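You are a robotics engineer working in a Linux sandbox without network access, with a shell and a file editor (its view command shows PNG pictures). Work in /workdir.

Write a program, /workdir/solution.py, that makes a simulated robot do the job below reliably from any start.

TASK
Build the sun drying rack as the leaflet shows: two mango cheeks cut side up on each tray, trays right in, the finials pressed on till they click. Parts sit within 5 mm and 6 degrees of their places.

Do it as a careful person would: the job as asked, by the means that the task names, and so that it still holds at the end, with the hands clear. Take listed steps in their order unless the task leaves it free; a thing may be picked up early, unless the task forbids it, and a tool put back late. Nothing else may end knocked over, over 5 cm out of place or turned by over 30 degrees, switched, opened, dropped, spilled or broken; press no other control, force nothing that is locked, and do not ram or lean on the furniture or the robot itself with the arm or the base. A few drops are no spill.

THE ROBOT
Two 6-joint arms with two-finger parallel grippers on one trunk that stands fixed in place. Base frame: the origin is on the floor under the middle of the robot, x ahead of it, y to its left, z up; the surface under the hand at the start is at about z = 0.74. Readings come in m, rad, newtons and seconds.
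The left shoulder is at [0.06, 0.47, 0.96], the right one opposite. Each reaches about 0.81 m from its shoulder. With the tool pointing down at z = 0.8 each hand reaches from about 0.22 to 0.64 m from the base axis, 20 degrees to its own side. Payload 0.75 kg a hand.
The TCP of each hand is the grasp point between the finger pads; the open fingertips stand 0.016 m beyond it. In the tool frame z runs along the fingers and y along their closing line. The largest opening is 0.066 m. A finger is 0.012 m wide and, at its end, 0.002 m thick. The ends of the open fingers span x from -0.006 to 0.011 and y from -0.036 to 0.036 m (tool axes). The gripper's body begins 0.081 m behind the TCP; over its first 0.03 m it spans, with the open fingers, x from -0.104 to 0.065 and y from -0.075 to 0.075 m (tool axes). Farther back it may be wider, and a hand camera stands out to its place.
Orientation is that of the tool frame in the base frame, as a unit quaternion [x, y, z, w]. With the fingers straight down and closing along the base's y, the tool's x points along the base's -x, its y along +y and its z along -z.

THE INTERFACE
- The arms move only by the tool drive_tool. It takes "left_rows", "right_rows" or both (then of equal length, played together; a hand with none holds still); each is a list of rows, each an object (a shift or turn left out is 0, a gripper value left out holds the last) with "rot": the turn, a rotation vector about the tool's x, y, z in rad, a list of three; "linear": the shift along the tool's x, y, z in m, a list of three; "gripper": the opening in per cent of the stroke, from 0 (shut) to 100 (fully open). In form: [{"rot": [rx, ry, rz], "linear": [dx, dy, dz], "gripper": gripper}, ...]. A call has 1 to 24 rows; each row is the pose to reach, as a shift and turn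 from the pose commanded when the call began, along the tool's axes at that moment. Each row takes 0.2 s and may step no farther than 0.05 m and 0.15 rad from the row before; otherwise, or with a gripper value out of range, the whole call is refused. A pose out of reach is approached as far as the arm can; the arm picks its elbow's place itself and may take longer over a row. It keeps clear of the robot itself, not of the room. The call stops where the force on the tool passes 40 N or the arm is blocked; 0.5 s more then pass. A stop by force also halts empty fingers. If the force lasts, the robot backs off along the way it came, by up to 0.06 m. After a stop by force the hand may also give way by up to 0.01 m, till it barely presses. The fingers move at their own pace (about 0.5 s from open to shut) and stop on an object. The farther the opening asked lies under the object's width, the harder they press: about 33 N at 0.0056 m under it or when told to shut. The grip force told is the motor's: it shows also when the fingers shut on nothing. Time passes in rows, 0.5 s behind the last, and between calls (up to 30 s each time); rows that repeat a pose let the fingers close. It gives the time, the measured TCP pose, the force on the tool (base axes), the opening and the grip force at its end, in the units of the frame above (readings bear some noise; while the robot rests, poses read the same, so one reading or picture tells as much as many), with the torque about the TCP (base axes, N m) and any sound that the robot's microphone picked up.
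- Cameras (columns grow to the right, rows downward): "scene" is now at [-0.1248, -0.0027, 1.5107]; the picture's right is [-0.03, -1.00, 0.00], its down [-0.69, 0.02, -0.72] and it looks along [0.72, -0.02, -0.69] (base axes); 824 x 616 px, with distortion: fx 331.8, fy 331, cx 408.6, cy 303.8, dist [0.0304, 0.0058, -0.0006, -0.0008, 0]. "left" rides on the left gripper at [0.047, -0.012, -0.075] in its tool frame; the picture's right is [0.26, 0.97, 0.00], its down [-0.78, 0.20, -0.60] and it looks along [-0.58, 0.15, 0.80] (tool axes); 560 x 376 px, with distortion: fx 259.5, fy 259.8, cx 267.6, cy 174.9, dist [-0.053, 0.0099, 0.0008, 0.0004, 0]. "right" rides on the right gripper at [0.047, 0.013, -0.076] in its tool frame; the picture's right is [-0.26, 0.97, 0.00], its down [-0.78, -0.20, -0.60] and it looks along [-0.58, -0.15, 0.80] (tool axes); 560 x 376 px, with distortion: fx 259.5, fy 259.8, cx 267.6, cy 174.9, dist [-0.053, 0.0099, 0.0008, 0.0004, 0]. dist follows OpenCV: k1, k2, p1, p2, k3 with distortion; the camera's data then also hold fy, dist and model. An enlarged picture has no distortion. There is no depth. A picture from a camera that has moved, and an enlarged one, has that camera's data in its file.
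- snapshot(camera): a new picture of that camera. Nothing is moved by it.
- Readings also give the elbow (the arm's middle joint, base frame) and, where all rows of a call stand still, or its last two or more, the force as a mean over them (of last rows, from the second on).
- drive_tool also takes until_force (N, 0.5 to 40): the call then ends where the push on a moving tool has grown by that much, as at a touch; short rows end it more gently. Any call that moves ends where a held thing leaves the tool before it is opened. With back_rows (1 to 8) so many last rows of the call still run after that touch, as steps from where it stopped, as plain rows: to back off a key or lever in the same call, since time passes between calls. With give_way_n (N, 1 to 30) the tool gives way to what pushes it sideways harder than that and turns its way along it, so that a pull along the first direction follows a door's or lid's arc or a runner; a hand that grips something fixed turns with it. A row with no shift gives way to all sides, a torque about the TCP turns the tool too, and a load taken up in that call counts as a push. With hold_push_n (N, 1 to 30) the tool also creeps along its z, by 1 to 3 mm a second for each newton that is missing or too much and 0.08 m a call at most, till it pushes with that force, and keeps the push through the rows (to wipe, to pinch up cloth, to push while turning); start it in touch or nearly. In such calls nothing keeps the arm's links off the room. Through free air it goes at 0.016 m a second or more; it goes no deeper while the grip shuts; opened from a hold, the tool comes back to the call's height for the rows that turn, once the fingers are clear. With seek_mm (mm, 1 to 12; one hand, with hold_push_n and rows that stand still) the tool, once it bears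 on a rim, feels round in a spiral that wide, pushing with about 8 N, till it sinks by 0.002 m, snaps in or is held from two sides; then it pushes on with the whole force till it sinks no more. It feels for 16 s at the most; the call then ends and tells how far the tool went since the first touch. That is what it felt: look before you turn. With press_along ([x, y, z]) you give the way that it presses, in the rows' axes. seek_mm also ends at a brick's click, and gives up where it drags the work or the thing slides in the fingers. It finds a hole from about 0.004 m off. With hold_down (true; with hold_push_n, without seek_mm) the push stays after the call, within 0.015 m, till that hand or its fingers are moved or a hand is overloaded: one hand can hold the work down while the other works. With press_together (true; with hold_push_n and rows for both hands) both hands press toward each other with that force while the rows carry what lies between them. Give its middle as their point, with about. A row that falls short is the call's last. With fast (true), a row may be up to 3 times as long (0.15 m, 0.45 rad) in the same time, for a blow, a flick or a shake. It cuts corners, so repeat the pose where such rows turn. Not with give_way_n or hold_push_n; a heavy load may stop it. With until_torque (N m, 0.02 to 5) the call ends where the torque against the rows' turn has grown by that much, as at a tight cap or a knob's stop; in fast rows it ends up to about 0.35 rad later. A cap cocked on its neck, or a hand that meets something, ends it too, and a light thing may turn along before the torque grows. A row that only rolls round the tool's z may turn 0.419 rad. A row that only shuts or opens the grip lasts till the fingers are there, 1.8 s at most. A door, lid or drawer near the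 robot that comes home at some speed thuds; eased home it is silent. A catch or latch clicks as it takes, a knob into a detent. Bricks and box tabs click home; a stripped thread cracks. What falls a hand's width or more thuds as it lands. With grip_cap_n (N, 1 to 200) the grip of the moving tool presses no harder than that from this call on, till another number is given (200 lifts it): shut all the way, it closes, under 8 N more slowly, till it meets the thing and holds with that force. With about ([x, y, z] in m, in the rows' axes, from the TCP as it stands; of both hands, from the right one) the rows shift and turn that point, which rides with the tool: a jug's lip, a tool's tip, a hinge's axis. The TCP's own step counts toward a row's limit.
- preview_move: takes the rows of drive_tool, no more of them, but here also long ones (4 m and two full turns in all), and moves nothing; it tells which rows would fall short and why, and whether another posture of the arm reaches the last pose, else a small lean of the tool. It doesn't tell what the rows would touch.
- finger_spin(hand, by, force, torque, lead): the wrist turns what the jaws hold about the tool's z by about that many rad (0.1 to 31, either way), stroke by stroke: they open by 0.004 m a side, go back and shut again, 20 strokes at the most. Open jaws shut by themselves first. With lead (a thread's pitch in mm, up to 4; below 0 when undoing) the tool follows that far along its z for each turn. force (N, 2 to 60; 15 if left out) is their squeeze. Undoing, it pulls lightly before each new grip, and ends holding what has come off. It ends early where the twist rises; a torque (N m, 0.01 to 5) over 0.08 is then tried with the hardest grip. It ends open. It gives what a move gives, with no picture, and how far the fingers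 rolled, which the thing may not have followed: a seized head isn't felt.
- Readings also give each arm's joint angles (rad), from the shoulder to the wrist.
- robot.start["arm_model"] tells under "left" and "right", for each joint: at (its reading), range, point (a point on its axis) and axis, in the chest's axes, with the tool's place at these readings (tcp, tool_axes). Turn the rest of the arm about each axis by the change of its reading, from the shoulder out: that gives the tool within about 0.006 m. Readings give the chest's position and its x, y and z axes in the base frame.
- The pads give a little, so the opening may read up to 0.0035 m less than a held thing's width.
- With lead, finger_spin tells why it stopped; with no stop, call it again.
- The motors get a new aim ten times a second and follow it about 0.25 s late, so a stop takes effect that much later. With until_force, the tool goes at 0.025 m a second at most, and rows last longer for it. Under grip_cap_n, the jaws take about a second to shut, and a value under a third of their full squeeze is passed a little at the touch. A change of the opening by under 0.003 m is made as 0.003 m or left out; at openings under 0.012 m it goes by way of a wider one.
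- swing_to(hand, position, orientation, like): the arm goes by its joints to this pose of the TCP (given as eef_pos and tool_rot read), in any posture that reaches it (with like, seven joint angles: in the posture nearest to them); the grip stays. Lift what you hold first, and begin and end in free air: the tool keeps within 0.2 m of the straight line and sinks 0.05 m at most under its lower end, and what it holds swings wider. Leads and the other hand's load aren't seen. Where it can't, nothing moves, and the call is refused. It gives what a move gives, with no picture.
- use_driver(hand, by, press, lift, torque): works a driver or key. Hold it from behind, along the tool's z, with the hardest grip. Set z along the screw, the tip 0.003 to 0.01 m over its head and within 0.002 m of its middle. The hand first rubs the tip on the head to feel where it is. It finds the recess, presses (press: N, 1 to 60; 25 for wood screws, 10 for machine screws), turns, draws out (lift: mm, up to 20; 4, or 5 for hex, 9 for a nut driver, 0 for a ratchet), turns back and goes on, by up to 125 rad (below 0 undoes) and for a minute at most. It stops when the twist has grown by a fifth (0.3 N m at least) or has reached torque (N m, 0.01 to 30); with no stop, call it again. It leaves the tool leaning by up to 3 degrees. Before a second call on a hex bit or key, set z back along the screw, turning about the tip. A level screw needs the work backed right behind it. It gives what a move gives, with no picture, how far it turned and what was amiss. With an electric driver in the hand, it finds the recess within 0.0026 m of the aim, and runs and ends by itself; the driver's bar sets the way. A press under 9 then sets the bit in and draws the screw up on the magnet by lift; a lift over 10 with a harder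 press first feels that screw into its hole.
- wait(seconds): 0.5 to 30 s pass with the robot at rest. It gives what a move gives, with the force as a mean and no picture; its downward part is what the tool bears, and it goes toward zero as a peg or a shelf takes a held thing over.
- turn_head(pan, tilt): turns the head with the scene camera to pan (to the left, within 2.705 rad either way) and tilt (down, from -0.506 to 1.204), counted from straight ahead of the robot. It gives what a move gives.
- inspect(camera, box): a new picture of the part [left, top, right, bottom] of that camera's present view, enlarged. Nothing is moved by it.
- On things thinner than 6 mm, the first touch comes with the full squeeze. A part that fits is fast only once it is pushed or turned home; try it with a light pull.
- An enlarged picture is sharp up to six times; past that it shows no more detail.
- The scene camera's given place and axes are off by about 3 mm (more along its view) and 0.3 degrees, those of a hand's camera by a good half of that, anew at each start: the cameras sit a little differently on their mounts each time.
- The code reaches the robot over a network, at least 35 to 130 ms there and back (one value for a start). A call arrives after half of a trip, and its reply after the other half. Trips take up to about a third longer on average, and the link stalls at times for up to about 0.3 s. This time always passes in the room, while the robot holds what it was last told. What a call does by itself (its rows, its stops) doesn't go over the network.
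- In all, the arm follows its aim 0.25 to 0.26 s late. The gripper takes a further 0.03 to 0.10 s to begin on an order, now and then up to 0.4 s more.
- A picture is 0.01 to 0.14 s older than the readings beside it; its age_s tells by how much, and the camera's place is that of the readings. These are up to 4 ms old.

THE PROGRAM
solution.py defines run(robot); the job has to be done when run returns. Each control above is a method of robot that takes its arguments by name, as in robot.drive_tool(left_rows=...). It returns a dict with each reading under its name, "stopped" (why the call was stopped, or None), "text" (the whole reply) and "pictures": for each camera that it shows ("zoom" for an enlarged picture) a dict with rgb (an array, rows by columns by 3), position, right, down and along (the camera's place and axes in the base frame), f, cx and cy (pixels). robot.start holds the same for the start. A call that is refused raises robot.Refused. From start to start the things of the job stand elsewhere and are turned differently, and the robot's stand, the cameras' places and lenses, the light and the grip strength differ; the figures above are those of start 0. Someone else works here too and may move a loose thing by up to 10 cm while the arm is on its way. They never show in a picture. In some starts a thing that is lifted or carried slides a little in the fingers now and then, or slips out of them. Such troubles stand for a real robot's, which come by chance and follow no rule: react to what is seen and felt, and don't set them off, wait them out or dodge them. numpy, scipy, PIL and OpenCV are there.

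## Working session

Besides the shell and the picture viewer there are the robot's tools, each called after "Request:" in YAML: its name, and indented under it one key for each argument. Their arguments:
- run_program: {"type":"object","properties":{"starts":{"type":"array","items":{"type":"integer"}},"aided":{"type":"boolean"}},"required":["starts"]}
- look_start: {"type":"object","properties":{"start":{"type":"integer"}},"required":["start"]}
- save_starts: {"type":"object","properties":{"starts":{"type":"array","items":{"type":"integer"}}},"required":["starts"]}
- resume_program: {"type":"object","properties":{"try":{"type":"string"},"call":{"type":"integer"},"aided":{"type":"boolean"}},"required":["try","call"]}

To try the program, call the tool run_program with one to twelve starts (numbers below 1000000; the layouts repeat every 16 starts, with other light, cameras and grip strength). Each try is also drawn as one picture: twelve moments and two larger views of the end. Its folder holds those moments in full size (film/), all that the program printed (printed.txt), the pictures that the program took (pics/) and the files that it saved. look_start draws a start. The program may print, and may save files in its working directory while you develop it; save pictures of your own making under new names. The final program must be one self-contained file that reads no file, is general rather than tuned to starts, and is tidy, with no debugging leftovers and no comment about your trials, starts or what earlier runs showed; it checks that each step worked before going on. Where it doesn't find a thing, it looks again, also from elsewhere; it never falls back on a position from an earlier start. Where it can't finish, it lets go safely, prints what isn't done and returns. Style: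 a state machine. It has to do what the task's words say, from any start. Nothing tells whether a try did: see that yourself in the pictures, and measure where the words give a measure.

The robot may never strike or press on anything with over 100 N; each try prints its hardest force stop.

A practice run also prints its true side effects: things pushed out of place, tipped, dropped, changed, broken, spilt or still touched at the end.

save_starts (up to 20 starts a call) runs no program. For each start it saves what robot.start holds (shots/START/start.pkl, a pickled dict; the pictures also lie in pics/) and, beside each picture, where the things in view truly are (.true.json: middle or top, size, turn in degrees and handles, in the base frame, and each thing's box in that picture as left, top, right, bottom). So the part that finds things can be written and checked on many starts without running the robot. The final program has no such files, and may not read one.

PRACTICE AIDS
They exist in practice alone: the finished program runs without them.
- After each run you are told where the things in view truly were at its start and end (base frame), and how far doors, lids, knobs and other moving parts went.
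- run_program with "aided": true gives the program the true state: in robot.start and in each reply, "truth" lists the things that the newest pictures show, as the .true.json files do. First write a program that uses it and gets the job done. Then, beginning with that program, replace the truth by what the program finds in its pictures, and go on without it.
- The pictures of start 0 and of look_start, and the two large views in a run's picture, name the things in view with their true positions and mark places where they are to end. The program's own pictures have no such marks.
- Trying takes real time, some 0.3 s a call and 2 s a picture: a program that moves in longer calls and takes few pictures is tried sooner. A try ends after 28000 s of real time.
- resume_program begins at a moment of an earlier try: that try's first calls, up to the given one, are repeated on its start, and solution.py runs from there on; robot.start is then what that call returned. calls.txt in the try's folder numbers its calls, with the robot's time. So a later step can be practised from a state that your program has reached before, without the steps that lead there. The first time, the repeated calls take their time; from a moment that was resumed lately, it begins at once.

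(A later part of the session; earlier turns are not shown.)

```bash
cd /workdir && cat src/a_geom.py src/b_parts.py src/c_vision.py
```

```text
"""Builds the sun drying rack with two arms, guided by the two hand cameras."""
import re
from collections import Counter, namedtuple
from contextlib import suppress
from copy import copy

import cv2
import numpy as np
from scipy import sparse
from scipy.linalg import block_diag
from scipy.optimize import least_squares, linprog
from scipy.spatial.transform import Rotation

# ---------------------------------------------------------------- geometry

EX, EY, EZ = np.eye(3)
inv, norm = np.linalg.inv, np.linalg.norm
rad = np.radians


def rx(a):
    c, s = np.cos(a), np.sin(a)
    return np.array([[1, 0, 0], [0, c, -s], [0, s, c]])


def ry(a):
    c, s = np.cos(a), np.sin(a)
    return np.array([[c, 0, s], [0, 1, 0], [-s, 0, c]])


def rz(a):
    c, s = np.cos(a), np.sin(a)
    return np.array([[c, -s, 0], [s, c, 0], [0, 0, 1]])


def pose(R=np.eye(3), p=(0, 0, 0)):
    T = np.eye(4)
    T[:3, :3], T[:3, 3] = R, p
    return T


def shift(x=0.0, y=0.0, z=0.0):
    return pose(p=(x, y, z))


def planar(x, y, z, yaw=0.0):
    return pose(rz(yaw), (x, y, z))


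def apply(T, points):
    return np.asarray(points) @ T[:3, :3].T + T[:3, 3]


def twist(v):
    """The pose that shifts by v[:3] and turns by the rotation vector v[3:]."""
    return pose(cv2.Rodrigues(np.array(v[3:], float))[0], v[:3])


def untwist(T):
    return np.r_[T[:3, 3], Rotation.from_matrix(T[:3, :3]).as_rotvec()]


def adjoint(T):
    """Turns a small twist in the frame T into the same twist in T's parent frame."""
    R = T[:3, :3]
    return np.block([[R, np.cross(T[:3, 3], R.T).T], [0 * R, R]])


def between(A, B, part):
    return A @ twist(untwist(inv(A) @ B) * part)


def yaw_of(T):
    return np.arctan2(T[1, 0], T[0, 0])


def tilt_of(T):
    return np.arccos(np.clip(T[2, 2], -1, 1))


def wrap(angle, period=2 * np.pi):
    return (angle + period / 2) % period - period / 2


def fingers(yaw=0.0, lean=0.0, spin=0.0):
    """Tool orientation (degrees): straight down, leaning towards the heading yaw, rolled by spin."""
    return rz(rad(yaw)) @ ry(np.pi - rad(lean)) @ rz(rad(spin))


# ---------------------------------------------------------------- the arms' build

UPPER_ARM, ELBOW_KINK, FOREARM, HAND = 0.30594, 0.1974, 0.300, 0.1998
SIDE = {"left": 1, "right": -1}
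JOINT_LOW = np.array([-2.9, -1.7, 0.38, -2.9, -1.7, -2.95])
JOINT_HIGH = np.array([2.9, 1.15, 2.9, 2.9, 2.1, 2.95])


def shoulder(hand):
    return np.array([0.06, 0.47 * SIDE[hand], 0.96])


def chain(hand, q):
    """The tool pose, and a point on and the direction of each joint's axis."""
    base = rz(q[0])
    fore = base @ ry(q[1] + q[2])
    top = shoulder(hand)
    elbow = top + base @ ry(q[1] + ELBOW_KINK)[:, 2] * UPPER_ARM
    wrist = elbow + fore[:, 2] * FOREARM
    rolled = fore @ rz(q[3])
    R = rolled @ ry(q[4]) @ rz(q[5])
    points = np.array([top, top, elbow, wrist, wrist, wrist])
    axes = np.array([EZ, base[:, 1], base[:, 1], fore[:, 2], rolled[:, 1], R[:, 2]])
    return pose(R, wrist + R[:, 2] * HAND), points, axes


def forward(hand, q):
    return chain(hand, q)[0]


def jacobian(hand, q):
    """Shift and turn of the tool (base axes) for each joint's motion."""
    T, points, axes = chain(hand, q)
    return np.c_[np.cross(axes, T[:3, 3] - points), axes].T


def inverse(hand, T):
    """The elbow-up joint angles for a tool pose, or None where it is out of range."""
    w = T[:3, 3] - T[:3, 2] * HAND - shoulder(hand)
    cos = (w @ w - UPPER_ARM ** 2 - FOREARM ** 2) / (2 * UPPER_ARM * FOREARM)
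    if abs(cos) >= 1:
        return None
    bend, heading = np.arccos(cos), np.arctan2(w[1], w[0])
    lift = np.arctan2(np.hypot(w[0], w[1]), w[2]) - np.arctan2(FOREARM * np.sin(bend), UPPER_ARM + FOREARM * cos)
    M = (rz(heading) @ ry(lift + bend)).T @ T[:3, :3]
    q = np.array([heading, lift - ELBOW_KINK, bend + ELBOW_KINK, np.arctan2(M[1, 2], M[0, 2]),
                  np.arccos(np.clip(M[2, 2], -1, 1)), np.arctan2(M[2, 1], -M[2, 0])])
    return q if np.all((q > JOINT_LOW) & (q < JOINT_HIGH)) else None


def joints_in(reply, hand):
    j, mirror = reply[hand + "_joint angles"], -SIDE[hand]
    return np.array([mirror * j[0], j[1], j[3], mirror * j[4], j[5], mirror * j[6]])


def tool_in(reply, hand):
    return pose(Rotation.from_quat(reply[hand + "_tool_rot"]).as_matrix(), reply[hand + "_eef_pos"])


# ---------------------------------------------------------------- the kit's parts

# Colours as log(red / green) and log(green / blue), against the white mat.
WOOD, CANE, BRASS, FLESH = (0.33, 0.30), (0.18, 0.37), (0.24, 0.74), (0.015, 0.34)
RED, NET, GREY = (0.72, 0.02), (-0.39, 0.26), (0.0, 0.0)


def spread_out(points, count):
    """So many of the points, as far from one another as may be."""
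    chosen, gaps = [], norm(points - points.mean(0), axis=1) + 1
    for _ in range(count):
        chosen.append(points[gaps.argmax()])
        gaps = np.minimum(gaps, norm(points - chosen[-1], axis=1))
    return np.array(chosen)


class Shape:
    """A part's solid boxes and its edges, as points with a tangent, two face normals and a rounding."""

    STEP = 0.004

    def __init__(self, colour, boxes=(), cores=(), rods=(), rims=()):
        """boxes and cores: (x0, x1, y0, y1, z0, z1[, rounding]) in mm, cores without edges;
        rods: (x, y, radius, z0, z1, colour); rims: (x, y, z, half x, half y, up, out, rounding)."""
        solid = [b[:6] for b in (*boxes, *cores)]
        solid += [(x - .8 * r, x + .8 * r, y - .8 * r, y + .8 * r, a, b) for x, y, r, a, b, _ in rods]
        solid = np.array(solid, float).reshape(-1, 6) / 1000
        self.low, self.high = solid[:, 0::2], solid[:, 1::2]
        rows = []
        for low, high, box in zip(self.low, self.high, boxes):
            rows += [(*row, False, colour) for row in self.box_edges(low, high, sum(box[6:]) / 1000)]
        for x, y, r, a, b, paint in rods:
            for z in np.arange(a + r / 3 + .5, b - r / 3, 1.5):
                rows += [(np.array([x, y, z]) / 1000, s * EZ, 0 * EZ, 0 * EZ, r / 1000, False, paint) for s in (1, -1)]
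        for x, y, z, a, b, up, out, r in rims:
            for t in np.linspace(0, 2 * np.pi, max(20, int(a + b)), endpoint=False):
                side = np.array([b * np.cos(t), a * np.sin(t), 0])
                side *= out / norm(side)
                point = np.array([x + a * np.cos(t), y + b * np.sin(t), z]) - r * (side + up * EZ)
                rows.append((point / 1000, np.cross(EZ, side), up * EZ, side, r / 1000, up > 0 and r == 0, colour))
        self.points, self.tangent, self.face1, self.face2, self.rounding, self.marked, self.colour = (
            np.array(column) for column in zip(*rows))
        self.balls = np.c_[spread_out(self.points, min(120, len(rows))), np.full(min(120, len(rows)), 0.002)]
        self.middle = (self.low.min(0) + self.high.max(0)) / 2
        self.reach = norm(self.high.max(0) - self.middle)

    def box_edges(self, low, high, rounding):
        for axis in range(3):
            j, k = (a for a in range(3) if a != axis)
            length = high[axis] - low[axis] - 0.003
            count = max(1, round(length / self.STEP))
            for sj, sk in ((1, 1), (1, -1), (-1, 1), (-1, -1)):
                a, b = sj * np.eye(3)[j], sk * np.eye(3)[k]
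                for t in (np.arange(count) + 0.5) / count:
                    point = np.where(a + b > 0, high, low)
                    point[axis] += 0.0015 + t * length
                    if not self.holds(point + 3e-4 * np.array([a - b, b - a])).any():
                        yield point - rounding * (a + b), np.eye(3)[axis], a, b, rounding

    def holds(self, points):
        return ((points[..., None, :] > self.low) & (points[..., None, :] < self.high)).all(-1).any(-1)

    def skin(self):
        """Points all over the solid's boxes."""
        grid = np.stack(np.meshgrid(*[np.linspace(0, 1, 5)] * 3), -1).reshape(-1, 1, 3)
        return (self.low + grid * (self.high - self.low)).reshape(-1, 3)

    def distance(self, centres, radii, within):
        """The least distance from the balls to the solid, if that is under within."""
        near = norm(centres - self.middle, axis=1) - radii - self.reach < within
        if not near.any():
            return within
        out = np.maximum(self.low - centres[near, None], centres[near, None] - self.high)
        return (norm(np.maximum(out, 0), axis=2) + np.minimum(out.max(2), 0) - radii[near, None]).min()

    def outline(self, eye):
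        """Edge points as seen from eye, their outward directions, which show, and which are mere creases."""
        view = eye - self.points
        view /= norm(view, axis=1)[:, None]
        f1, f2 = (view * self.face1).sum(1), (view * self.face2).sum(1)
        out = np.cross(self.tangent, view)
        length = norm(out, axis=1)
        out /= np.maximum(length, 1e-9)[:, None]
        out[(out * (self.face1 + self.face2)).sum(1) < 0] *= -1
        crease = (f1 > 0) & (f2 > 0)
        out[crease] = np.where(self.marked[:, None], self.face2, (self.face1 + self.face2) * 0.707)[crease]
        rod = ~self.face1.any(1)
        shows = (length > 0.2) & (rod | np.where(self.marked, f1 > 0.15, np.maximum(f1, f2) > 0.03))
        return self.points + out * self.rounding[:, None], out, shows, crease & ~self.marked

    def hides(self, points, eye):
        way = eye - points
        length = norm(way, axis=1)[:, None]
        way = np.where(np.abs(way) < 1e-9, 1e-9, way) / length
        a = (self.low + 3e-4 - points[:, None]) / way[:, None]
        b = (self.high - 3e-4 - points[:, None]) / way[:, None]
        enter, leave = np.minimum(a, b).max(2), np.maximum(a, b).min(2)
        return ((leave > np.maximum(enter, 0) + 0.0015) & (enter < length)).any(1)


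def make_shapes():
    corners = [(x, y) for x in (-46, 46) for y in (-65, 65)]
    ladder = [(x - 8, x + 8, -7, 7, 14.3, 163, 1) for x in (-46, 46)] + [(-38, 38, -7, 7, 145.5, 163, 1)]
    for z in (27, 73, 119):
        ladder += [(-38, 38, -7, 7, z - 7.5, z + 8.4, 1), (-48, 48, -17, -7, z - 7.3, z)]
    roof = [(-60, 60, -78, -52, 0, 9), (-60, 60, 52, 78, 0, 9), (-60, -46, -52, 52, 0, 9), (46, 60, -52, 52, 0, 9),
            (-7.5, 7.5, -52, 52, 0, 9), (-6.5, 6.5, -24, 24, 9, 30, 2)]
    tray = [(-37, 65, -57, -53, 0, 10), (-37, 65, 53, 57, 0, 10), (65.5, 69.5, -53, 53, 0, 10),
            (-31, 65.5, -1.6, 1.6, 0, 8), (-45.4, -37, -65, 65, 0, 13, 1), (-69.5, -45.4, -10, 10, 0, 17.5, 2.5)]
    cheek = [(35, 7, 14), (31, 11.5, 14), (26, 15, 10), (20, 17.5, 12), (12, 20, 14), (14, 8, 0)]
    return {
        "base": Shape(WOOD, [(-66, 66, -88, 88, 0.7, 23)], rims=[(x, y, 23, 5.6, 5.6, 1, -1, 0) for x, y in corners]),
        "holder": Shape(GREY, [(-62, 62, -20, 16, 0, 15.5)]),
        "ladder": Shape(WOOD, ladder, [(x - 5, x + 5, -5, 5, 0, 14) for x in (-46, 46)],
                        rods=[(x, 0, 3.7, 163, 185, BRASS) for x in (-46, 46)]),
        "roof": Shape(WOOD, roof, [(-60, 60, -78, 78, 0, 4)], rims=[(x, y, 9, 4.7, 4.7, 1, -1, 0) for x, y in corners]),
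        "tray": Shape(CANE, tray, [(-37, 69, -56, 56, 0, 3), (62, 69, -56, 56, 0, 10), (-37, -31, -56, 56, 0, 10)]),
        "cheek": Shape(FLESH, cores=[(-x, x, -y, y, z, 21) for x, y, z in cheek], rims=[(0, 0, 22, 35.8, 20.15, 1, 1, 0)]),
        "finial": Shape(RED, cores=[(-7, 7, -7, 7, 16, 19)], rods=[(0, 0, 9.8, 0, 16, RED)],
                        rims=[(0, 0, 20, 9.8, 9.8, 1, 1, 6), (0, 0, 0, 9.8, 9.8, -1, 1, 1)]),
        "mat": Shape(GREY, [(-240.6, 78, -438.5, 440, -8, 0)]),
    }


SHAPES = make_shapes()
MAT_Z = 0.748
KIT = {"ladder": 2, "roof": 1, "tray": 3, "cheek": 6, "finial": 4}
SYMMETRY = {"roof": 2, "cheek": 2, "finial": 24}


class Part:
    def __init__(self, kind, T):
        self.kind, self.shape, self.T = kind, SHAPES[kind], T
        self.symmetry = SYMMETRY.get(kind, 1)
        self.origins = []

    @property
    def at(self):
        return self.T[:3, 3]

    @property
    def middle(self):
        return apply(self.T, self.shape.middle)

    def like_poses(self, T):
        """The poses in which the part looks just as it does at T."""
        return [T @ planar(0, 0, 0, 2 * np.pi * k / self.symmetry) for k in range(self.symmetry)]

    def offset(self, T):
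        """How far the part is from the pose T, in metres and in radians."""
        step = inv(T) @ self.T
        yaw = 0 if self.kind == "finial" else wrap(yaw_of(step), 2 * np.pi / self.symmetry)
        return norm(step[:3, 3]), np.hypot(tilt_of(step), yaw)

    def is_at(self, T, within=0.004, angle=5):
        return bool(np.all(np.less(self.offset(T), (within, rad(angle)))))


def corners(part, T=None):
    low, high = part.shape.low.min(0), part.shape.high.max(0)
    return apply(part.T if T is None else T, [np.where([i & 1, i & 2, i & 4], high, low) for i in range(8)])


# ---------------------------------------------------------------- seeing

MOUNT = {"left": twist([0.0468, -0.0127, -0.0750, -0.5445, -0.4185, 1.265]),
         "right": twist([0.0460, 0.0122, -0.0757, -0.450, -0.582, 1.760])}
FINGER = np.array([(x, y, z) for xs, ys, z in (((-0.004, 0.008), (0.0, 0.002), 0.016),
                                               ((-0.024, 0.027), (0.003, 0.021), -0.046),
                                               ((-0.020, 0.025), (0.005, 0.024), -0.075)) for x in xs for y in ys])
MAP_CORNER, MAP_SIZE, MAP_STEP = np.array([0.22, -0.56]), (260, 520), 0.002
# The turns to try, and layers of: colour, height over the mat, coloured patches and the border round them (mm).
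PATTERNS = {
    "base": (np.arange(-6, 7, 2), [(WOOD, 3, [(-70, 76, -91, 91)], 8), (WOOD, 22, [(-76, 68, -91, 91)], 8)]),
    "ladder": (np.arange(-4, 5, 2), [(BRASS, 176, [(-51, -41, -4, 4), (41, 51, -4, 4)], 14),
                                     (WOOD, 156, [(-56, 56, -8, 8)], 16)]),
    "roof": (np.arange(-90, 90, 4), [(NET, 6, [(-46, -8, -52, 52), (8, 46, -52, 52)], 12)]),
    "tray": (np.arange(-180, 180, 4), [(CANE, 8, [(-37, 69, -57, 57), (-45, -37, -65, 65), (-69, -45, -10, 10)], 14)]),
}


class View:
    """One picture with its lens, the camera's pose T and a mask of what the robot itself covers."""

    def __init__(self, picture, T, white=None):
        self.rgb = picture["rgb"]
        self.height, self.width = self.rgb.shape[:2]
        self.focal = np.array([picture["f"], picture.get("fy", picture["f"])])
        self.centre = np.array([picture["cx"], picture["cy"]]) - 0.5
        self.distortion = np.array(picture.get("dist", [0] * 5), float)
        self.T = T
        self.covered = np.zeros((self.height, self.width), np.uint8)
        self.light = cv2.GaussianBlur(self.rgb.astype(np.float32), (0, 0), 0.7) + 16
        self.white = np.zeros(3)
        self.white = self.own_white() if white is None else white

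    def colours(self, light=None):
        """Brightness, red over green and green over blue, as logarithms against the mat's white."""
        c = np.log(self.light if light is None else light)
        return np.stack([c.mean(-1), c[..., 0] - c[..., 1], c[..., 1] - c[..., 2]], -1) - self.white

    def colours_at(self, uv):
        column, row = np.clip(np.round(uv), 0, [self.width - 1, self.height - 1]).astype(int).T
        return self.colours(self.light[row, column])

    def black(self, uv):
        """Which of the pixels are dark and grey, like the robot."""
        c = self.colours_at(uv)
        return (c[:, 0] < -0.7) & (norm(c[:, 1:], axis=1) < 0.12)

    def own_white(self):
        c = self.colours().reshape(-1, 3)[::7]
        plain = c[np.abs(c[:, 1:]).max(1) < 0.25]
        return np.median(plain[plain[:, 0] > np.percentile(plain[:, 0], 90) - 0.3], 0)

    def pixels(self, X):
        depth = np.maximum(X[..., 2], 1e-3)
        x, y = X[..., 0] / depth, X[..., 1] / depth
        r = np.minimum(x * x + y * y, 3.0)
        k1, k2, p1, p2, _ = self.distortion
        gain = 1 + k1 * r + k2 * r * r
        bent = [x * gain + 2 * p1 * x * y + p2 * (r + 2 * x * x), y * gain + p1 * (r + 2 * y * y) + 2 * p2 * x * y]
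        return np.stack(bent, -1) * self.focal + self.centre

    def project(self, points):
        return self.pixels(apply(inv(self.T), points))

    def sees(self, points, margin=3):
        X = apply(inv(self.T), points)
        uv = self.pixels(X)
        inside = ((X[:, 2] > 0.02) & (norm(X[:, :2], axis=1) < 1.7 * X[:, 2]) & (uv > margin).all(1)
                  & (uv < np.array([self.width, self.height]) - 1 - margin).all(1))
        inside[inside] = self.covered[uv[inside, 1].astype(int), uv[inside, 0].astype(int)] == 0
        return inside

    def on_level(self, uv, z):
        plain = ((np.asarray(uv, float) - self.centre) / self.focal).reshape(-1, 1, 2)
        plain = cv2.undistortPoints(plain, np.eye(3), self.distortion).reshape(-1, 2)
        rays = np.c_[plain, np.ones(len(plain))] @ self.T[:3, :3].T
        return self.T[:3, 3] + rays * ((z - self.T[2, 3]) / np.minimum(rays[:, 2], -1e-3))[:, None]

    def cover(self, corners, margin=0.002):
        """Masks the convex body with these corners."""
        a, b = np.triu_indices(len(corners), 1)
        points = corners[a] + np.linspace(0, 1, 9)[:, None, None] * (corners[b] - corners[a])
        X = apply(inv(self.T), points.reshape(-1, 3))
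        X = (X[:, None] + margin * np.array([EX, -EX, EY, -EY])).reshape(-1, 3)
        X = X[(X[:, 2] > 0.006) & (norm(X[:, :2], axis=1) < 1.73 * X[:, 2])]
        if len(X) > 2:
            cv2.fillConvexPoly(self.covered, cv2.convexHull(self.pixels(X).astype(np.int32)), 1)

    def cover_fingers(self, tool, opening, margin=0.002):
        for side in (1, -1):
            self.cover(apply(tool, (FINGER + EY * opening / 2) * [1, side, 1]), margin)


def like(colour, colours):
    """How much each pixel looks like the colour, from 0 to 1."""
    colour = np.asarray(colour)
    size = np.maximum(norm(colour, axis=-1), 1e-3)
    along = (colours[..., 1:] * colour).sum(-1) / size
    across = np.sqrt(np.maximum((colours[..., 1:] ** 2).sum(-1) - along ** 2, 0))
    return np.clip(along / size * 3 - 0.7, 0, 1) * np.exp(-(across / (0.06 + 0.28 * size)) ** 4)


class Edges:
    """The edge points of the parts that show in a view, each with the nearby picture edges that may be it."""

    def __init__(self, view, parts, scene, reach):
        eye = view.T[:3, 3]
        found = []
        for index, part in enumerate(parts):
            own_eye = apply(inv(part.T), eye)
            points, out, shows, crease = part.shape.outline(own_eye)
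            world = apply(part.T, points)
            keep = np.flatnonzero(shows & view.sees(world))
            turn, beside = part.T[:3, :3].T, points[keep] + 0.002 * out[keep]
            inward = crease[keep] | part.shape.hides(2 * beside - own_eye, beside)
            found.append((world[keep], part.shape.tangent[keep] @ turn, out[keep] @ turn, crease[keep], inward,
                          part.shape.colour[keep], np.full(len(keep), index)))
        columns = [np.concatenate(c) for c in zip(*found)]
        for part in scene:
            back = inv(part.T)
            clear = ~part.shape.hides(apply(back, columns[0]), apply(back, eye))
            columns = [c[clear] for c in columns]
        self.points, tangent, out, self.crease, inward, colour, self.part = columns
        self.uv = view.project(self.points)
        along = view.project(self.points + tangent * 1e-4) - self.uv
        along /= norm(along, axis=1)[:, None] + 1e-12
        normal = np.c_[-along[:, 1], along[:, 0]]
        normal[((view.project(self.points + out * 1e-4) - self.uv) * normal).sum(1) < 0] *= -1
        self.slope = np.stack([((view.project(self.points + e * 1e-5) - self.uv) * normal).sum(1) * 1e5
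                               for e in np.eye(3)], 1)
        self.offsets, self.merit = self.search(view, along, normal, colour, reach)
        self.telling = ~inward & ~view.black(self.uv - 2 * normal)

    def search(self, view, along, normal, colour, reach):
        if not len(self.uv):
            return np.zeros((0, 4)), np.zeros((0, 4))
        steps = np.arange(-np.ceil(reach) - 2.5, np.ceil(reach) + 2.6, 0.5)
        line = self.uv[:, None] + steps[:, None] * normal[:, None]
        light = sum(cv2.remap(view.light, (line + s * along[:, None]).astype(np.float32), None, cv2.INTER_LINEAR,
                              borderMode=cv2.BORDER_REPLICATE) for s in (-1.5, 0, 1.5)) / 3
        profile = view.colours(light)
        change = light[:, 5:-3] - light[:, 3:-5]
        change = np.sqrt(change.mean(2) ** 2 + 4 * change.var(2))
        before, here, after = change[:, :-2], change[:, 1:-1], change[:, 2:]
        alike = like(colour[:, None], profile)
        inner, outer = alike[:, 1:-9], alike[:, 9:-1]
        plain = ~colour.any(1)
        inner[plain] = 0.5 * (norm(profile[plain, 1:-9, 1:], axis=2) < 0.12)
        outer[plain] = 0.5 * (norm(profile[plain, 9:-1, 1:], axis=2) < 0.12)
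        strength = np.clip(here / light[:, 5:-5].mean(2) / 0.1 - 0.2, 0, 1) * (here >= before) * (here > after)
        merit = strength * inner * np.where(self.crease[:, None], 0.15 * outer, 1 - 0.7 * outer)
        offsets = steps[5:-5] + 0.25 * (before - after) / np.minimum(before - 2 * here + after, -1e-6)
        best = np.argsort(-merit, 1)[:, :4]
        return np.take_along_axis(offsets, best, 1), np.take_along_axis(merit, best, 1)

    def motion(self, T):
        """How the points move across their edges, in pixels, as a body at T is twisted."""
        slope = self.slope @ T[:3, :3]
        return np.c_[slope, np.cross(apply(inv(T), self.points), slope)]


def fit(views, scene, free, camera=(0.0015, 0.005), reach=6, used=None, shared=0, borne=lambda part: (), anchors=None):
    """Moves the cameras and the free parts till the parts' edges lie on the pictures' edges.

    free maps each part to the spread of its pose's six twists, camera gives each camera's spread in place and angle
    round its anchor (where it is, if there are none), shared the covariance that the cameras have in common;
    only the used parts' edges count, and what is borne by a part moves with it.
    Returns, for each part, how many points of its outline show and the share of them that was found."""
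    used = list(scene if used is None else used)
    bodies = list(free) + list(views)
    spread = block_diag(*(s if s.ndim > 1 else np.diag(s) for s in [*free.values(), *[np.repeat(camera, 3)] * len(views)]))
    prior = spread @ spread.T + 1e-13 * np.eye(len(spread))
    prior[6 * len(free):, 6 * len(free):] += shared
    prior = inv(prior)
    groups = [(part, *borne(part)) for part in free] + [(view,) for view in views]
    moved = np.zeros(len(spread))
    if anchors:
        moved[6 * len(free):] = np.ravel([untwist(inv(T) @ view.T) for T, view in zip(anchors, views)])
    for blur in (reach / 2, reach / 4 + 0.3, 0.8):
        edges = [Edges(view, used, scene, 2.2 * blur + 0.5) for view in views]
        blocks = []
        for i, (view, e) in enumerate(zip(views, edges)):
            J = np.zeros((len(e.part), len(spread)))
            J[:, 6 * (len(free) + i):][:, :6] = -e.motion(view.T)
            for k, part in enumerate(free):
                own = np.isin(e.part, [used.index(member) for member in groups[k]])
                J[own, 6 * k:6 * k + 6] = e.motion(part.T)[own]
            blocks.append(sparse.csr_matrix(J))
        J = sparse.vstack(blocks).tocsr()
        offsets, merit, owner, telling = (np.concatenate([getattr(e, name) for e in edges])
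                                          for name in ("offsets", "merit", "part", "telling"))
        step = np.zeros(len(spread))
        for width in blur * np.array([1, 1, 0.85, 0.7, 0.7, 0.6, 0.6]):
            match = merit * np.exp(-0.5 * ((offsets - (J @ step)[:, None]) / width) ** 2)
            match /= match.sum(1, keepdims=True) + 0.25
            weight = 0.5 / max(width, 0.7) ** 2
            information = weight * (J.T @ J.multiply(match.sum(1)[:, None])).toarray()
            step = np.linalg.solve(information + prior, weight * (J.T @ (match * offsets).sum(1)) - prior @ moved)
        moved += step
        for body, group, change in zip(bodies, groups, step.reshape(-1, 6)):
            motion = body.T @ twist(change) @ inv(body.T)
            for member in group:
                member.T = motion @ member.T
    for k, body in enumerate(bodies):
        body.information = information[6 * k:6 * k + 6, 6 * k:6 * k + 6]
    hit = (np.minimum(merit / 0.25, 1) * (np.abs(offsets - (J @ step)[:, None]) < 1.0)).max(1)
    return {part: (int(own.sum()), hit[own].sum() / max(own.sum(), 1))
            for part, own in ((p, (owner == i) & telling) for i, p in enumerate(used))}


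def spots(view):
    """The finials and the cheeks' cut faces that show whole, as (kind, x, y, yaw)."""
    found, c = [], view.colours()
    red = (c[..., 1] > 0.42) & (c[..., 2] < 0.17)
    flesh = (np.abs(c[..., 1]) < 0.08) & (c[..., 2] > 0.12) & (c[..., 0] > -0.55)
    for kind, mask, z, least, most in (("finial", red, 0.010, 200, 1300), ("cheek", flesh, 0.022, 1500, 3600)):
        mask = cv2.morphologyEx(mask.astype(np.uint8), cv2.MORPH_OPEN, np.ones((3, 3)))
        for contour in cv2.findContours(mask, cv2.RETR_EXTERNAL, cv2.CHAIN_APPROX_NONE)[0]:
            hull = cv2.convexHull(contour)
            outline = view.on_level(contour[:, 0], MAT_Z + z)
            if cv2.contourArea(contour) < max(25, 0.8 * cv2.contourArea(hull)) or not view.sees(outline, 1.5).all():
                continue
            m = cv2.moments((view.on_level(hull[:, 0], MAT_Z + z)[:, :2] * 1000).astype(np.float32))
            if least < m["m00"] < most:
                place = np.array([m["m10"] / m["m00"] / 1000, m["m01"] / m["m00"] / 1000, MAT_Z + z])
                if np.all(np.abs((place[:2] - MAP_CORNER) / MAP_STEP / MAP_SIZE - 0.5) < 0.5):
                    found.append((kind, place, 0.5 * np.arctan2(2 * m["mu11"], m["mu20"] - m["mu02"])))
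    return found


def overhead(views, colour, z):
    """A map from above of where the level z has the colour in most views."""
    x, y = np.meshgrid(*(np.arange(n) * MAP_STEP + c for n, c in zip(MAP_SIZE, MAP_CORNER)), indexing="ij")
    points = np.c_[x.ravel(), y.ravel(), np.full(x.size, z)]
    total, count = np.zeros(x.shape), np.zeros(x.shape)
    for view in views:
        alike = np.exp(-(norm(view.colours()[..., 1:] - colour, axis=2) / (0.3 * norm(colour))) ** 4).astype(np.float32)
        uv = view.project(points).reshape(*x.shape, 2).astype(np.float32)
        rays = view.T[:3, 3] - points
        weight = (view.sees(points) * (rays[:, 2] / norm(rays, axis=1) ** 2) ** 2).reshape(x.shape)
        total += weight * cv2.remap(alike, uv, None, cv2.INTER_LINEAR)
        count += weight
    return (total / (count + 0.1)).astype(np.float32)


def search(views, kind, most):
    """The likeliest poses of a large part, best first, from its pattern of colour seen from above."""
    turns, layers = PATTERNS[kind]
    u, v = np.meshgrid(*[np.arange(-60, 61) * MAP_STEP * 1000] * 2, indexing="ij")
    scores = np.zeros((len(turns), *MAP_SIZE), np.float32)
    for colour, z, patches, border in layers:
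        picture = overhead(views, colour, MAT_Z + z / 1000)
        for score, yaw in zip(scores, rad(turns)):
            x, y = u * np.cos(yaw) + v * np.sin(yaw), v * np.cos(yaw) - u * np.sin(yaw)
            away = np.min([np.max([a - x, x - b, c - y, y - d], 0) for a, b, c, d in patches], 0)
            inside, around = away < 0, (away > 1) & (away < border)
            score += cv2.filter2D(picture, -1, inside / inside.sum() - around / around.sum()) / len(layers)
    foot = 0.002 if kind == "ladder" else 0
    best, which = np.max(scores, 0), np.argmax(scores, 0)
    found = []
    for _ in range(most):
        i, j = np.unravel_index(best.argmax(), best.shape)
        if best[i, j] > 0.12:
            found.append(planar(*(MAP_CORNER + np.array([i, j]) * MAP_STEP), MAT_Z + foot, rad(turns[which[i, j]])))
        cv2.circle(best, (int(j), int(i)), int((0.03 if kind == "ladder" else 0.08) / MAP_STEP), -1, -1)
    return found
```

```bash
cd /workdir && cat src/d_arm.py
```

```text
# ---------------------------------------------------------------- moving

STROKE = 0.066
# How far each joint rests from its aim after moving up, and after moving down.
USUAL_LAG = np.array([[-0.002, -0.007, -0.007, -0.001, 0.001, -0.001], [0.003, 0.024, 0.006, 0.001, 0.005, 0.001]])
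STIFFNESS = np.array([155, 260, 330, 55, 125, 50])
# The spread of the joints' zero errors, and of the camera's place and turn on its mount.
ERROR_SPREAD = np.array([0.02, 0.015, 0.015, 0.04, 0.04, 0.04, 0.002, 0.002, 0.002, 0.004, 0.004, 0.004])


class Trouble(Exception):
    """A step did not go as planned. The parts given as lost are no longer where they were thought to be."""

    def __init__(self, message, *lost):
        super().__init__(message)
        self.lost = lost


def ask(robot, control, **arguments):
    try:
        return getattr(robot, control)(**arguments)
    except robot.Refused as refusal:
        raise Trouble(f"{control} was refused: {refusal}") from refusal


def finger_balls():
    balls = []
    for back in (1, 6, 12, 19, 27, 36, 47, 60, 78):
        r, half = min(1 + 0.135 * back, 11), min(6 + 0.31 * back, 24)
        balls += [(2 + x, r, 16 - back, r + 0.5) for x in np.linspace(r * 0.7 - half, half - r * 0.7, 3)]
    return np.array(balls) / 1000


FINGER_BALLS = finger_balls()
BODY_BALLS = np.array([(x, y, -98, 19) for x in (-7, 7) for y in np.linspace(-59, 59, 6)]
                      + [(52, 0, -80, 19), (-45, 0, -125, 18), (-82, 0, -117, 31), (0, 0, -140, 36),
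                         (0, 0, -195, 48)]) / 1000


def hand_balls(opening):
    finger = FINGER_BALLS + [0, opening / 2, 0, 0]
    return np.r_[finger, finger * [1, -1, 1, 1], BODY_BALLS]


def placed(T, balls):
    return np.c_[apply(T, balls[:, :3]), balls[:, 3]]


def apart(these, those):
    return (norm(these[:, None, :3] - those[:, :3], axis=2) - these[:, 3:] - those[:, 3]).min()


class Arm:
    """One arm: its readings, its calibration, what it holds, and moves that allow for the joints' friction."""

    def __init__(self, robot, hand):
        self.robot, self.hand = robot, hand
        self.errors = np.zeros(12)
        self.bias = np.eye(4)
        self.sightings = []
        self.white = None
        self.lens = dict(robot.start["pictures"][hand], rgb=np.zeros_like(robot.start["pictures"][hand]["rgb"]))
        self.load, self.width, self.grasp = {}, 0.0, None
        self.sound = ""
        self.lag, self.drift, self.heading = USUAL_LAG.copy(), np.zeros(6), np.zeros(6)
        self.read(robot.start)
        self.aim = tool_in(robot.start, hand)
        self.goal = self.q

    def read(self, reply):
        self.reply = reply
        self.opening = reply[self.hand + "_opening"]
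        self.q = joints_in(reply, self.hand)
        gap = tool_in(reply, self.hand)[:3, 3] - forward(self.hand, self.q)[:3, 3]
        J = jacobian(self.hand, self.q)[:3, :3]
        self.q[:3] += 0.5 * np.linalg.solve(J.T @ J + 0.003 * np.eye(3), J.T @ gap)
        self.carry_along()

    @property
    def held(self):
        """The part in the fingers. It is the first of the load, which maps it and what rides on it to their poses in the tool."""
        return next(iter(self.load), None)

    @property
    def snapped(self):
        """Whether the last sound was that of a finial going home."""
        return self.sound in ("snap", "click")

    @property
    def grip(self):
        return self.load[self.held]

    def carry_along(self):
        for part, grip in self.load.items():
            part.T = self.tool() @ grip

    def note_load(self, parts):
        self.load = {part: inv(self.tool()) @ part.T for part in parts}

    def tool(self, q=None):
        return self.bias @ forward(self.hand, (self.q if q is None else q) + self.errors[:6])

    def joints_for(self, T):
        q = inverse(self.hand, inv(self.bias) @ T)
        return None if q is None else q - self.errors[:6]

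    def mount(self):
        return twist(self.errors[6:]) @ MOUNT[self.hand]

    def camera_by(self, errors, q):
        return forward(self.hand, q + errors[:6]) @ twist(errors[6:]) @ MOUNT[self.hand]

    def balls(self, q=None, opening=None):
        T, points, _ = chain(self.hand, (self.q if q is None else q) + self.errors[:6])
        forearm = points[3] + np.linspace(0.15, 1, 6)[:, None] * (points[2] - points[3])
        return np.r_[placed(self.bias @ T, hand_balls(self.opening if opening is None else opening)),
                     np.c_[forearm, np.full(6, 0.04)]]

    # -- calibration

    def learn(self, view):
        """Keeps a located camera pose for the calibration."""
        doubt = inv(view.information + np.eye(6)) + np.diag(np.repeat([0.0007, 0.0025], 3) ** 2)
        self.sightings.append((view.q, view.T, np.linalg.cholesky(inv(doubt)).T))

    def sway(self, q):
        """How each of the errors twists the camera."""
        camera, tool = self.camera_by(self.errors, q), forward(self.hand, q + self.errors[:6])
        J = np.c_[jacobian(self.hand, q + self.errors[:6]), np.kron(np.eye(2), tool[:3, :3])]
        J[:3] += np.cross(J[3:].T, camera[:3, 3] - tool[:3, 3]).T
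        return np.kron(np.eye(2), camera[:3, :3].T) @ J

    def calibrate(self):
        information, pull = np.diag(ERROR_SPREAD ** -2), -self.errors / ERROR_SPREAD ** 2
        for q, T, weight in self.sightings:
            J, miss = weight @ self.sway(q), weight @ untwist(inv(self.camera_by(self.errors, q)) @ T)
            trust = 1 / (1 + miss @ miss / 16)
            information, pull = information + trust * J.T @ J, pull + trust * J.T @ miss
        self.errors = self.errors + np.linalg.solve(information, pull)

    # -- motion

    def command(self, aims, opening=None, **options):
        """Sends commanded tool poses, in as many calls as they need."""
        poses, last = [], self.aim
        for aim in aims:
            step = untwist(inv(last) @ aim)
            count = int(max(norm(step[:3]) / 0.047, norm(step[3:]) / 0.143)) + 1
            poses += [between(last, aim, (k + 1) / count) for k in range(count)]
            last = aim
        for first in range(0, len(poses), 24):
            steps = [untwist(inv(self.aim) @ T) for T in poses[first:first + 24]]
            rows = [{"linear": s[:3].tolist(), "rot": s[3:].tolist()} for s in steps]
            if opening is not None:
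                rows[0]["gripper"] = float(np.clip(100 * opening / STROKE, 0, 100))
            reply = ask(self.robot, "drive_tool", **{self.hand + "_rows": rows}, **options)
            self.aim = poses[first:first + 24][-1]
            self.read(reply)
            self.sound = [self.sound, *re.findall("snap|click|pop", reply.get("heard") or "")][-1]
            stopped = reply["stopped"] or ("out of reach" if "out of reach" in reply["text"] else "")
            if stopped:
                self.aim, self.goal, self.heading = tool_in(reply, self.hand), self.q, np.zeros(6)
            if self.held and ("left the tool" in stopped or self.opening < self.width - 0.008):
                fallen, self.load = list(self.load), {}
                raise Trouble(f"the {fallen[0].kind} slipped out of the fingers", *fallen)
            if stopped:
                raise Trouble(f"the {self.hand} arm was stopped: {stopped}")

    def expected_lag(self, q):
        lag = self.lag.copy()
        lag[1, 1] += 0.025 * (np.sin(q[1] + ELBOW_KINK) - 0.6)
        return lag.mean(0) + self.heading * (lag[0] - lag[1]) / 2 + self.drift

    def follow(self, path, opening=None, free=True, **options):
        """Goes through joint angles, one to a row. In free air it learns the lag from where it ends."""
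        aims = []
        for q in path:
            self.heading = np.clip(self.heading + (q - self.goal) / 0.0008, -1, 1)
            self.goal = q
            aims.append(forward(self.hand, q - self.expected_lag(q)))
        self.command(aims, opening, **options)
        if free:
            miss = np.clip(self.q - self.goal, -0.02, 0.02)
            self.drift += miss * [0.35, 0.1, 0.25, 0.5, 0.5, 0.5]
            for side, sign in enumerate((1, -1)):
                self.lag[side] += miss * [0.15, 0.6, 0.2, 0, 0, 0] * (self.heading * sign > 0.9)

    def paced(self, corners, speed):
        """Rows along a chain of joint angles that start and end gently; speed in m/s."""
        corners = np.array(corners)
        tools = [forward(self.hand, q) for q in corners]
        steps = [untwist(inv(a) @ b) for a, b in zip(tools, tools[1:])]
        lengths = [max(norm(s[:3]), norm(s[3:]) * 0.3, np.abs(d).max() * 0.15, 1e-6)
                   for s, d in zip(steps, np.diff(corners, axis=0))]
        marks = np.r_[0, np.cumsum(lengths)]
        count = int(marks[-1] / speed / 0.2 * 1.3) + 2
        t = np.arange(1, count + 1) / count
        eased = 0.35 * t + 0.65 * t * t * (3 - 2 * t)
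        return np.stack([np.interp(eased * marks[-1], marks, joint) for joint in corners.T], 1)

    def line(self, start, end, about=np.eye(4)):
        """Joint angles along a straight move of the frame about (in the tool), or None if out of reach."""
        a, b = start @ about, end @ about
        step = untwist(inv(a) @ b)
        count = int(max(norm(step[:3]) / 0.012, norm(step[3:]) / 0.06)) + 1
        path = [self.joints_for(between(a, b, k / count) @ inv(about)) for k in range(count + 1)]
        if any(q is None for q in path) or np.abs(np.diff(path, axis=0)).max() > 0.6:
            return None
        return path

    def slide(self, T, speed=0.06, **options):
        """Moves the tool straight to T."""
        path = self.line(self.tool(self.goal), T)
        if path is None:
            raise Trouble(f"the {self.hand} arm can't reach")
        self.follow(self.paced(path, speed), **options)

    def miss(self, T, about=np.eye(4), height=1.0):
        """How far the frame about (in the tool) is from where it is with the tool at T; height weighs the vertical part."""
        way = ((self.tool() - T) @ about)[:3, 3] * [1, 1, height]
        lever = min(0.06, self.held.shape.reach if self.held else 1)
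        return max(norm(way), lever * norm(untwist(inv(T) @ self.tool())[3:]))

    def nudge(self, T, **options):
        """One short step to T, for which each joint sets out from where it really rests."""
        q = self.joints_for(T)
        if q is None:
            raise Trouble(f"the {self.hand} arm can't reach")
        off = q - self.q
        self.heading = np.where(np.abs(off) > [0.0012, 0.002, 0.003, 0.003, 0.003, 0.003], np.sign(off), self.heading)
        self.goal = q
        self.follow([q], **options)

    def settle(self, T, within, about=np.eye(4), tries=3, height=1.0):
        for _ in range(tries):
            if self.miss(T, about, height) > within:
                self.nudge(T)

    def press(self, point, force):
        """Bears straight down at the point, up to the force and back to none: each joint aims beyond by what it yields."""
        q = self.goal - self.expected_lag(self.goal)
        yields = jacobian(self.hand, self.q).T @ np.r_[-EZ, np.cross(point - self.tool()[:3, 3], -EZ)] / STIFFNESS
        self.command([forward(self.hand, q + share * force * yields) for share in (0.2, 0.4, 0.6, 0.8, 1, 1, 1, 0.6, 0.3, 0)])

    def set_fingers(self, opening, force=None):
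        self.command([self.aim], opening, **({} if force is None else {"grip_cap_n": force}))
```

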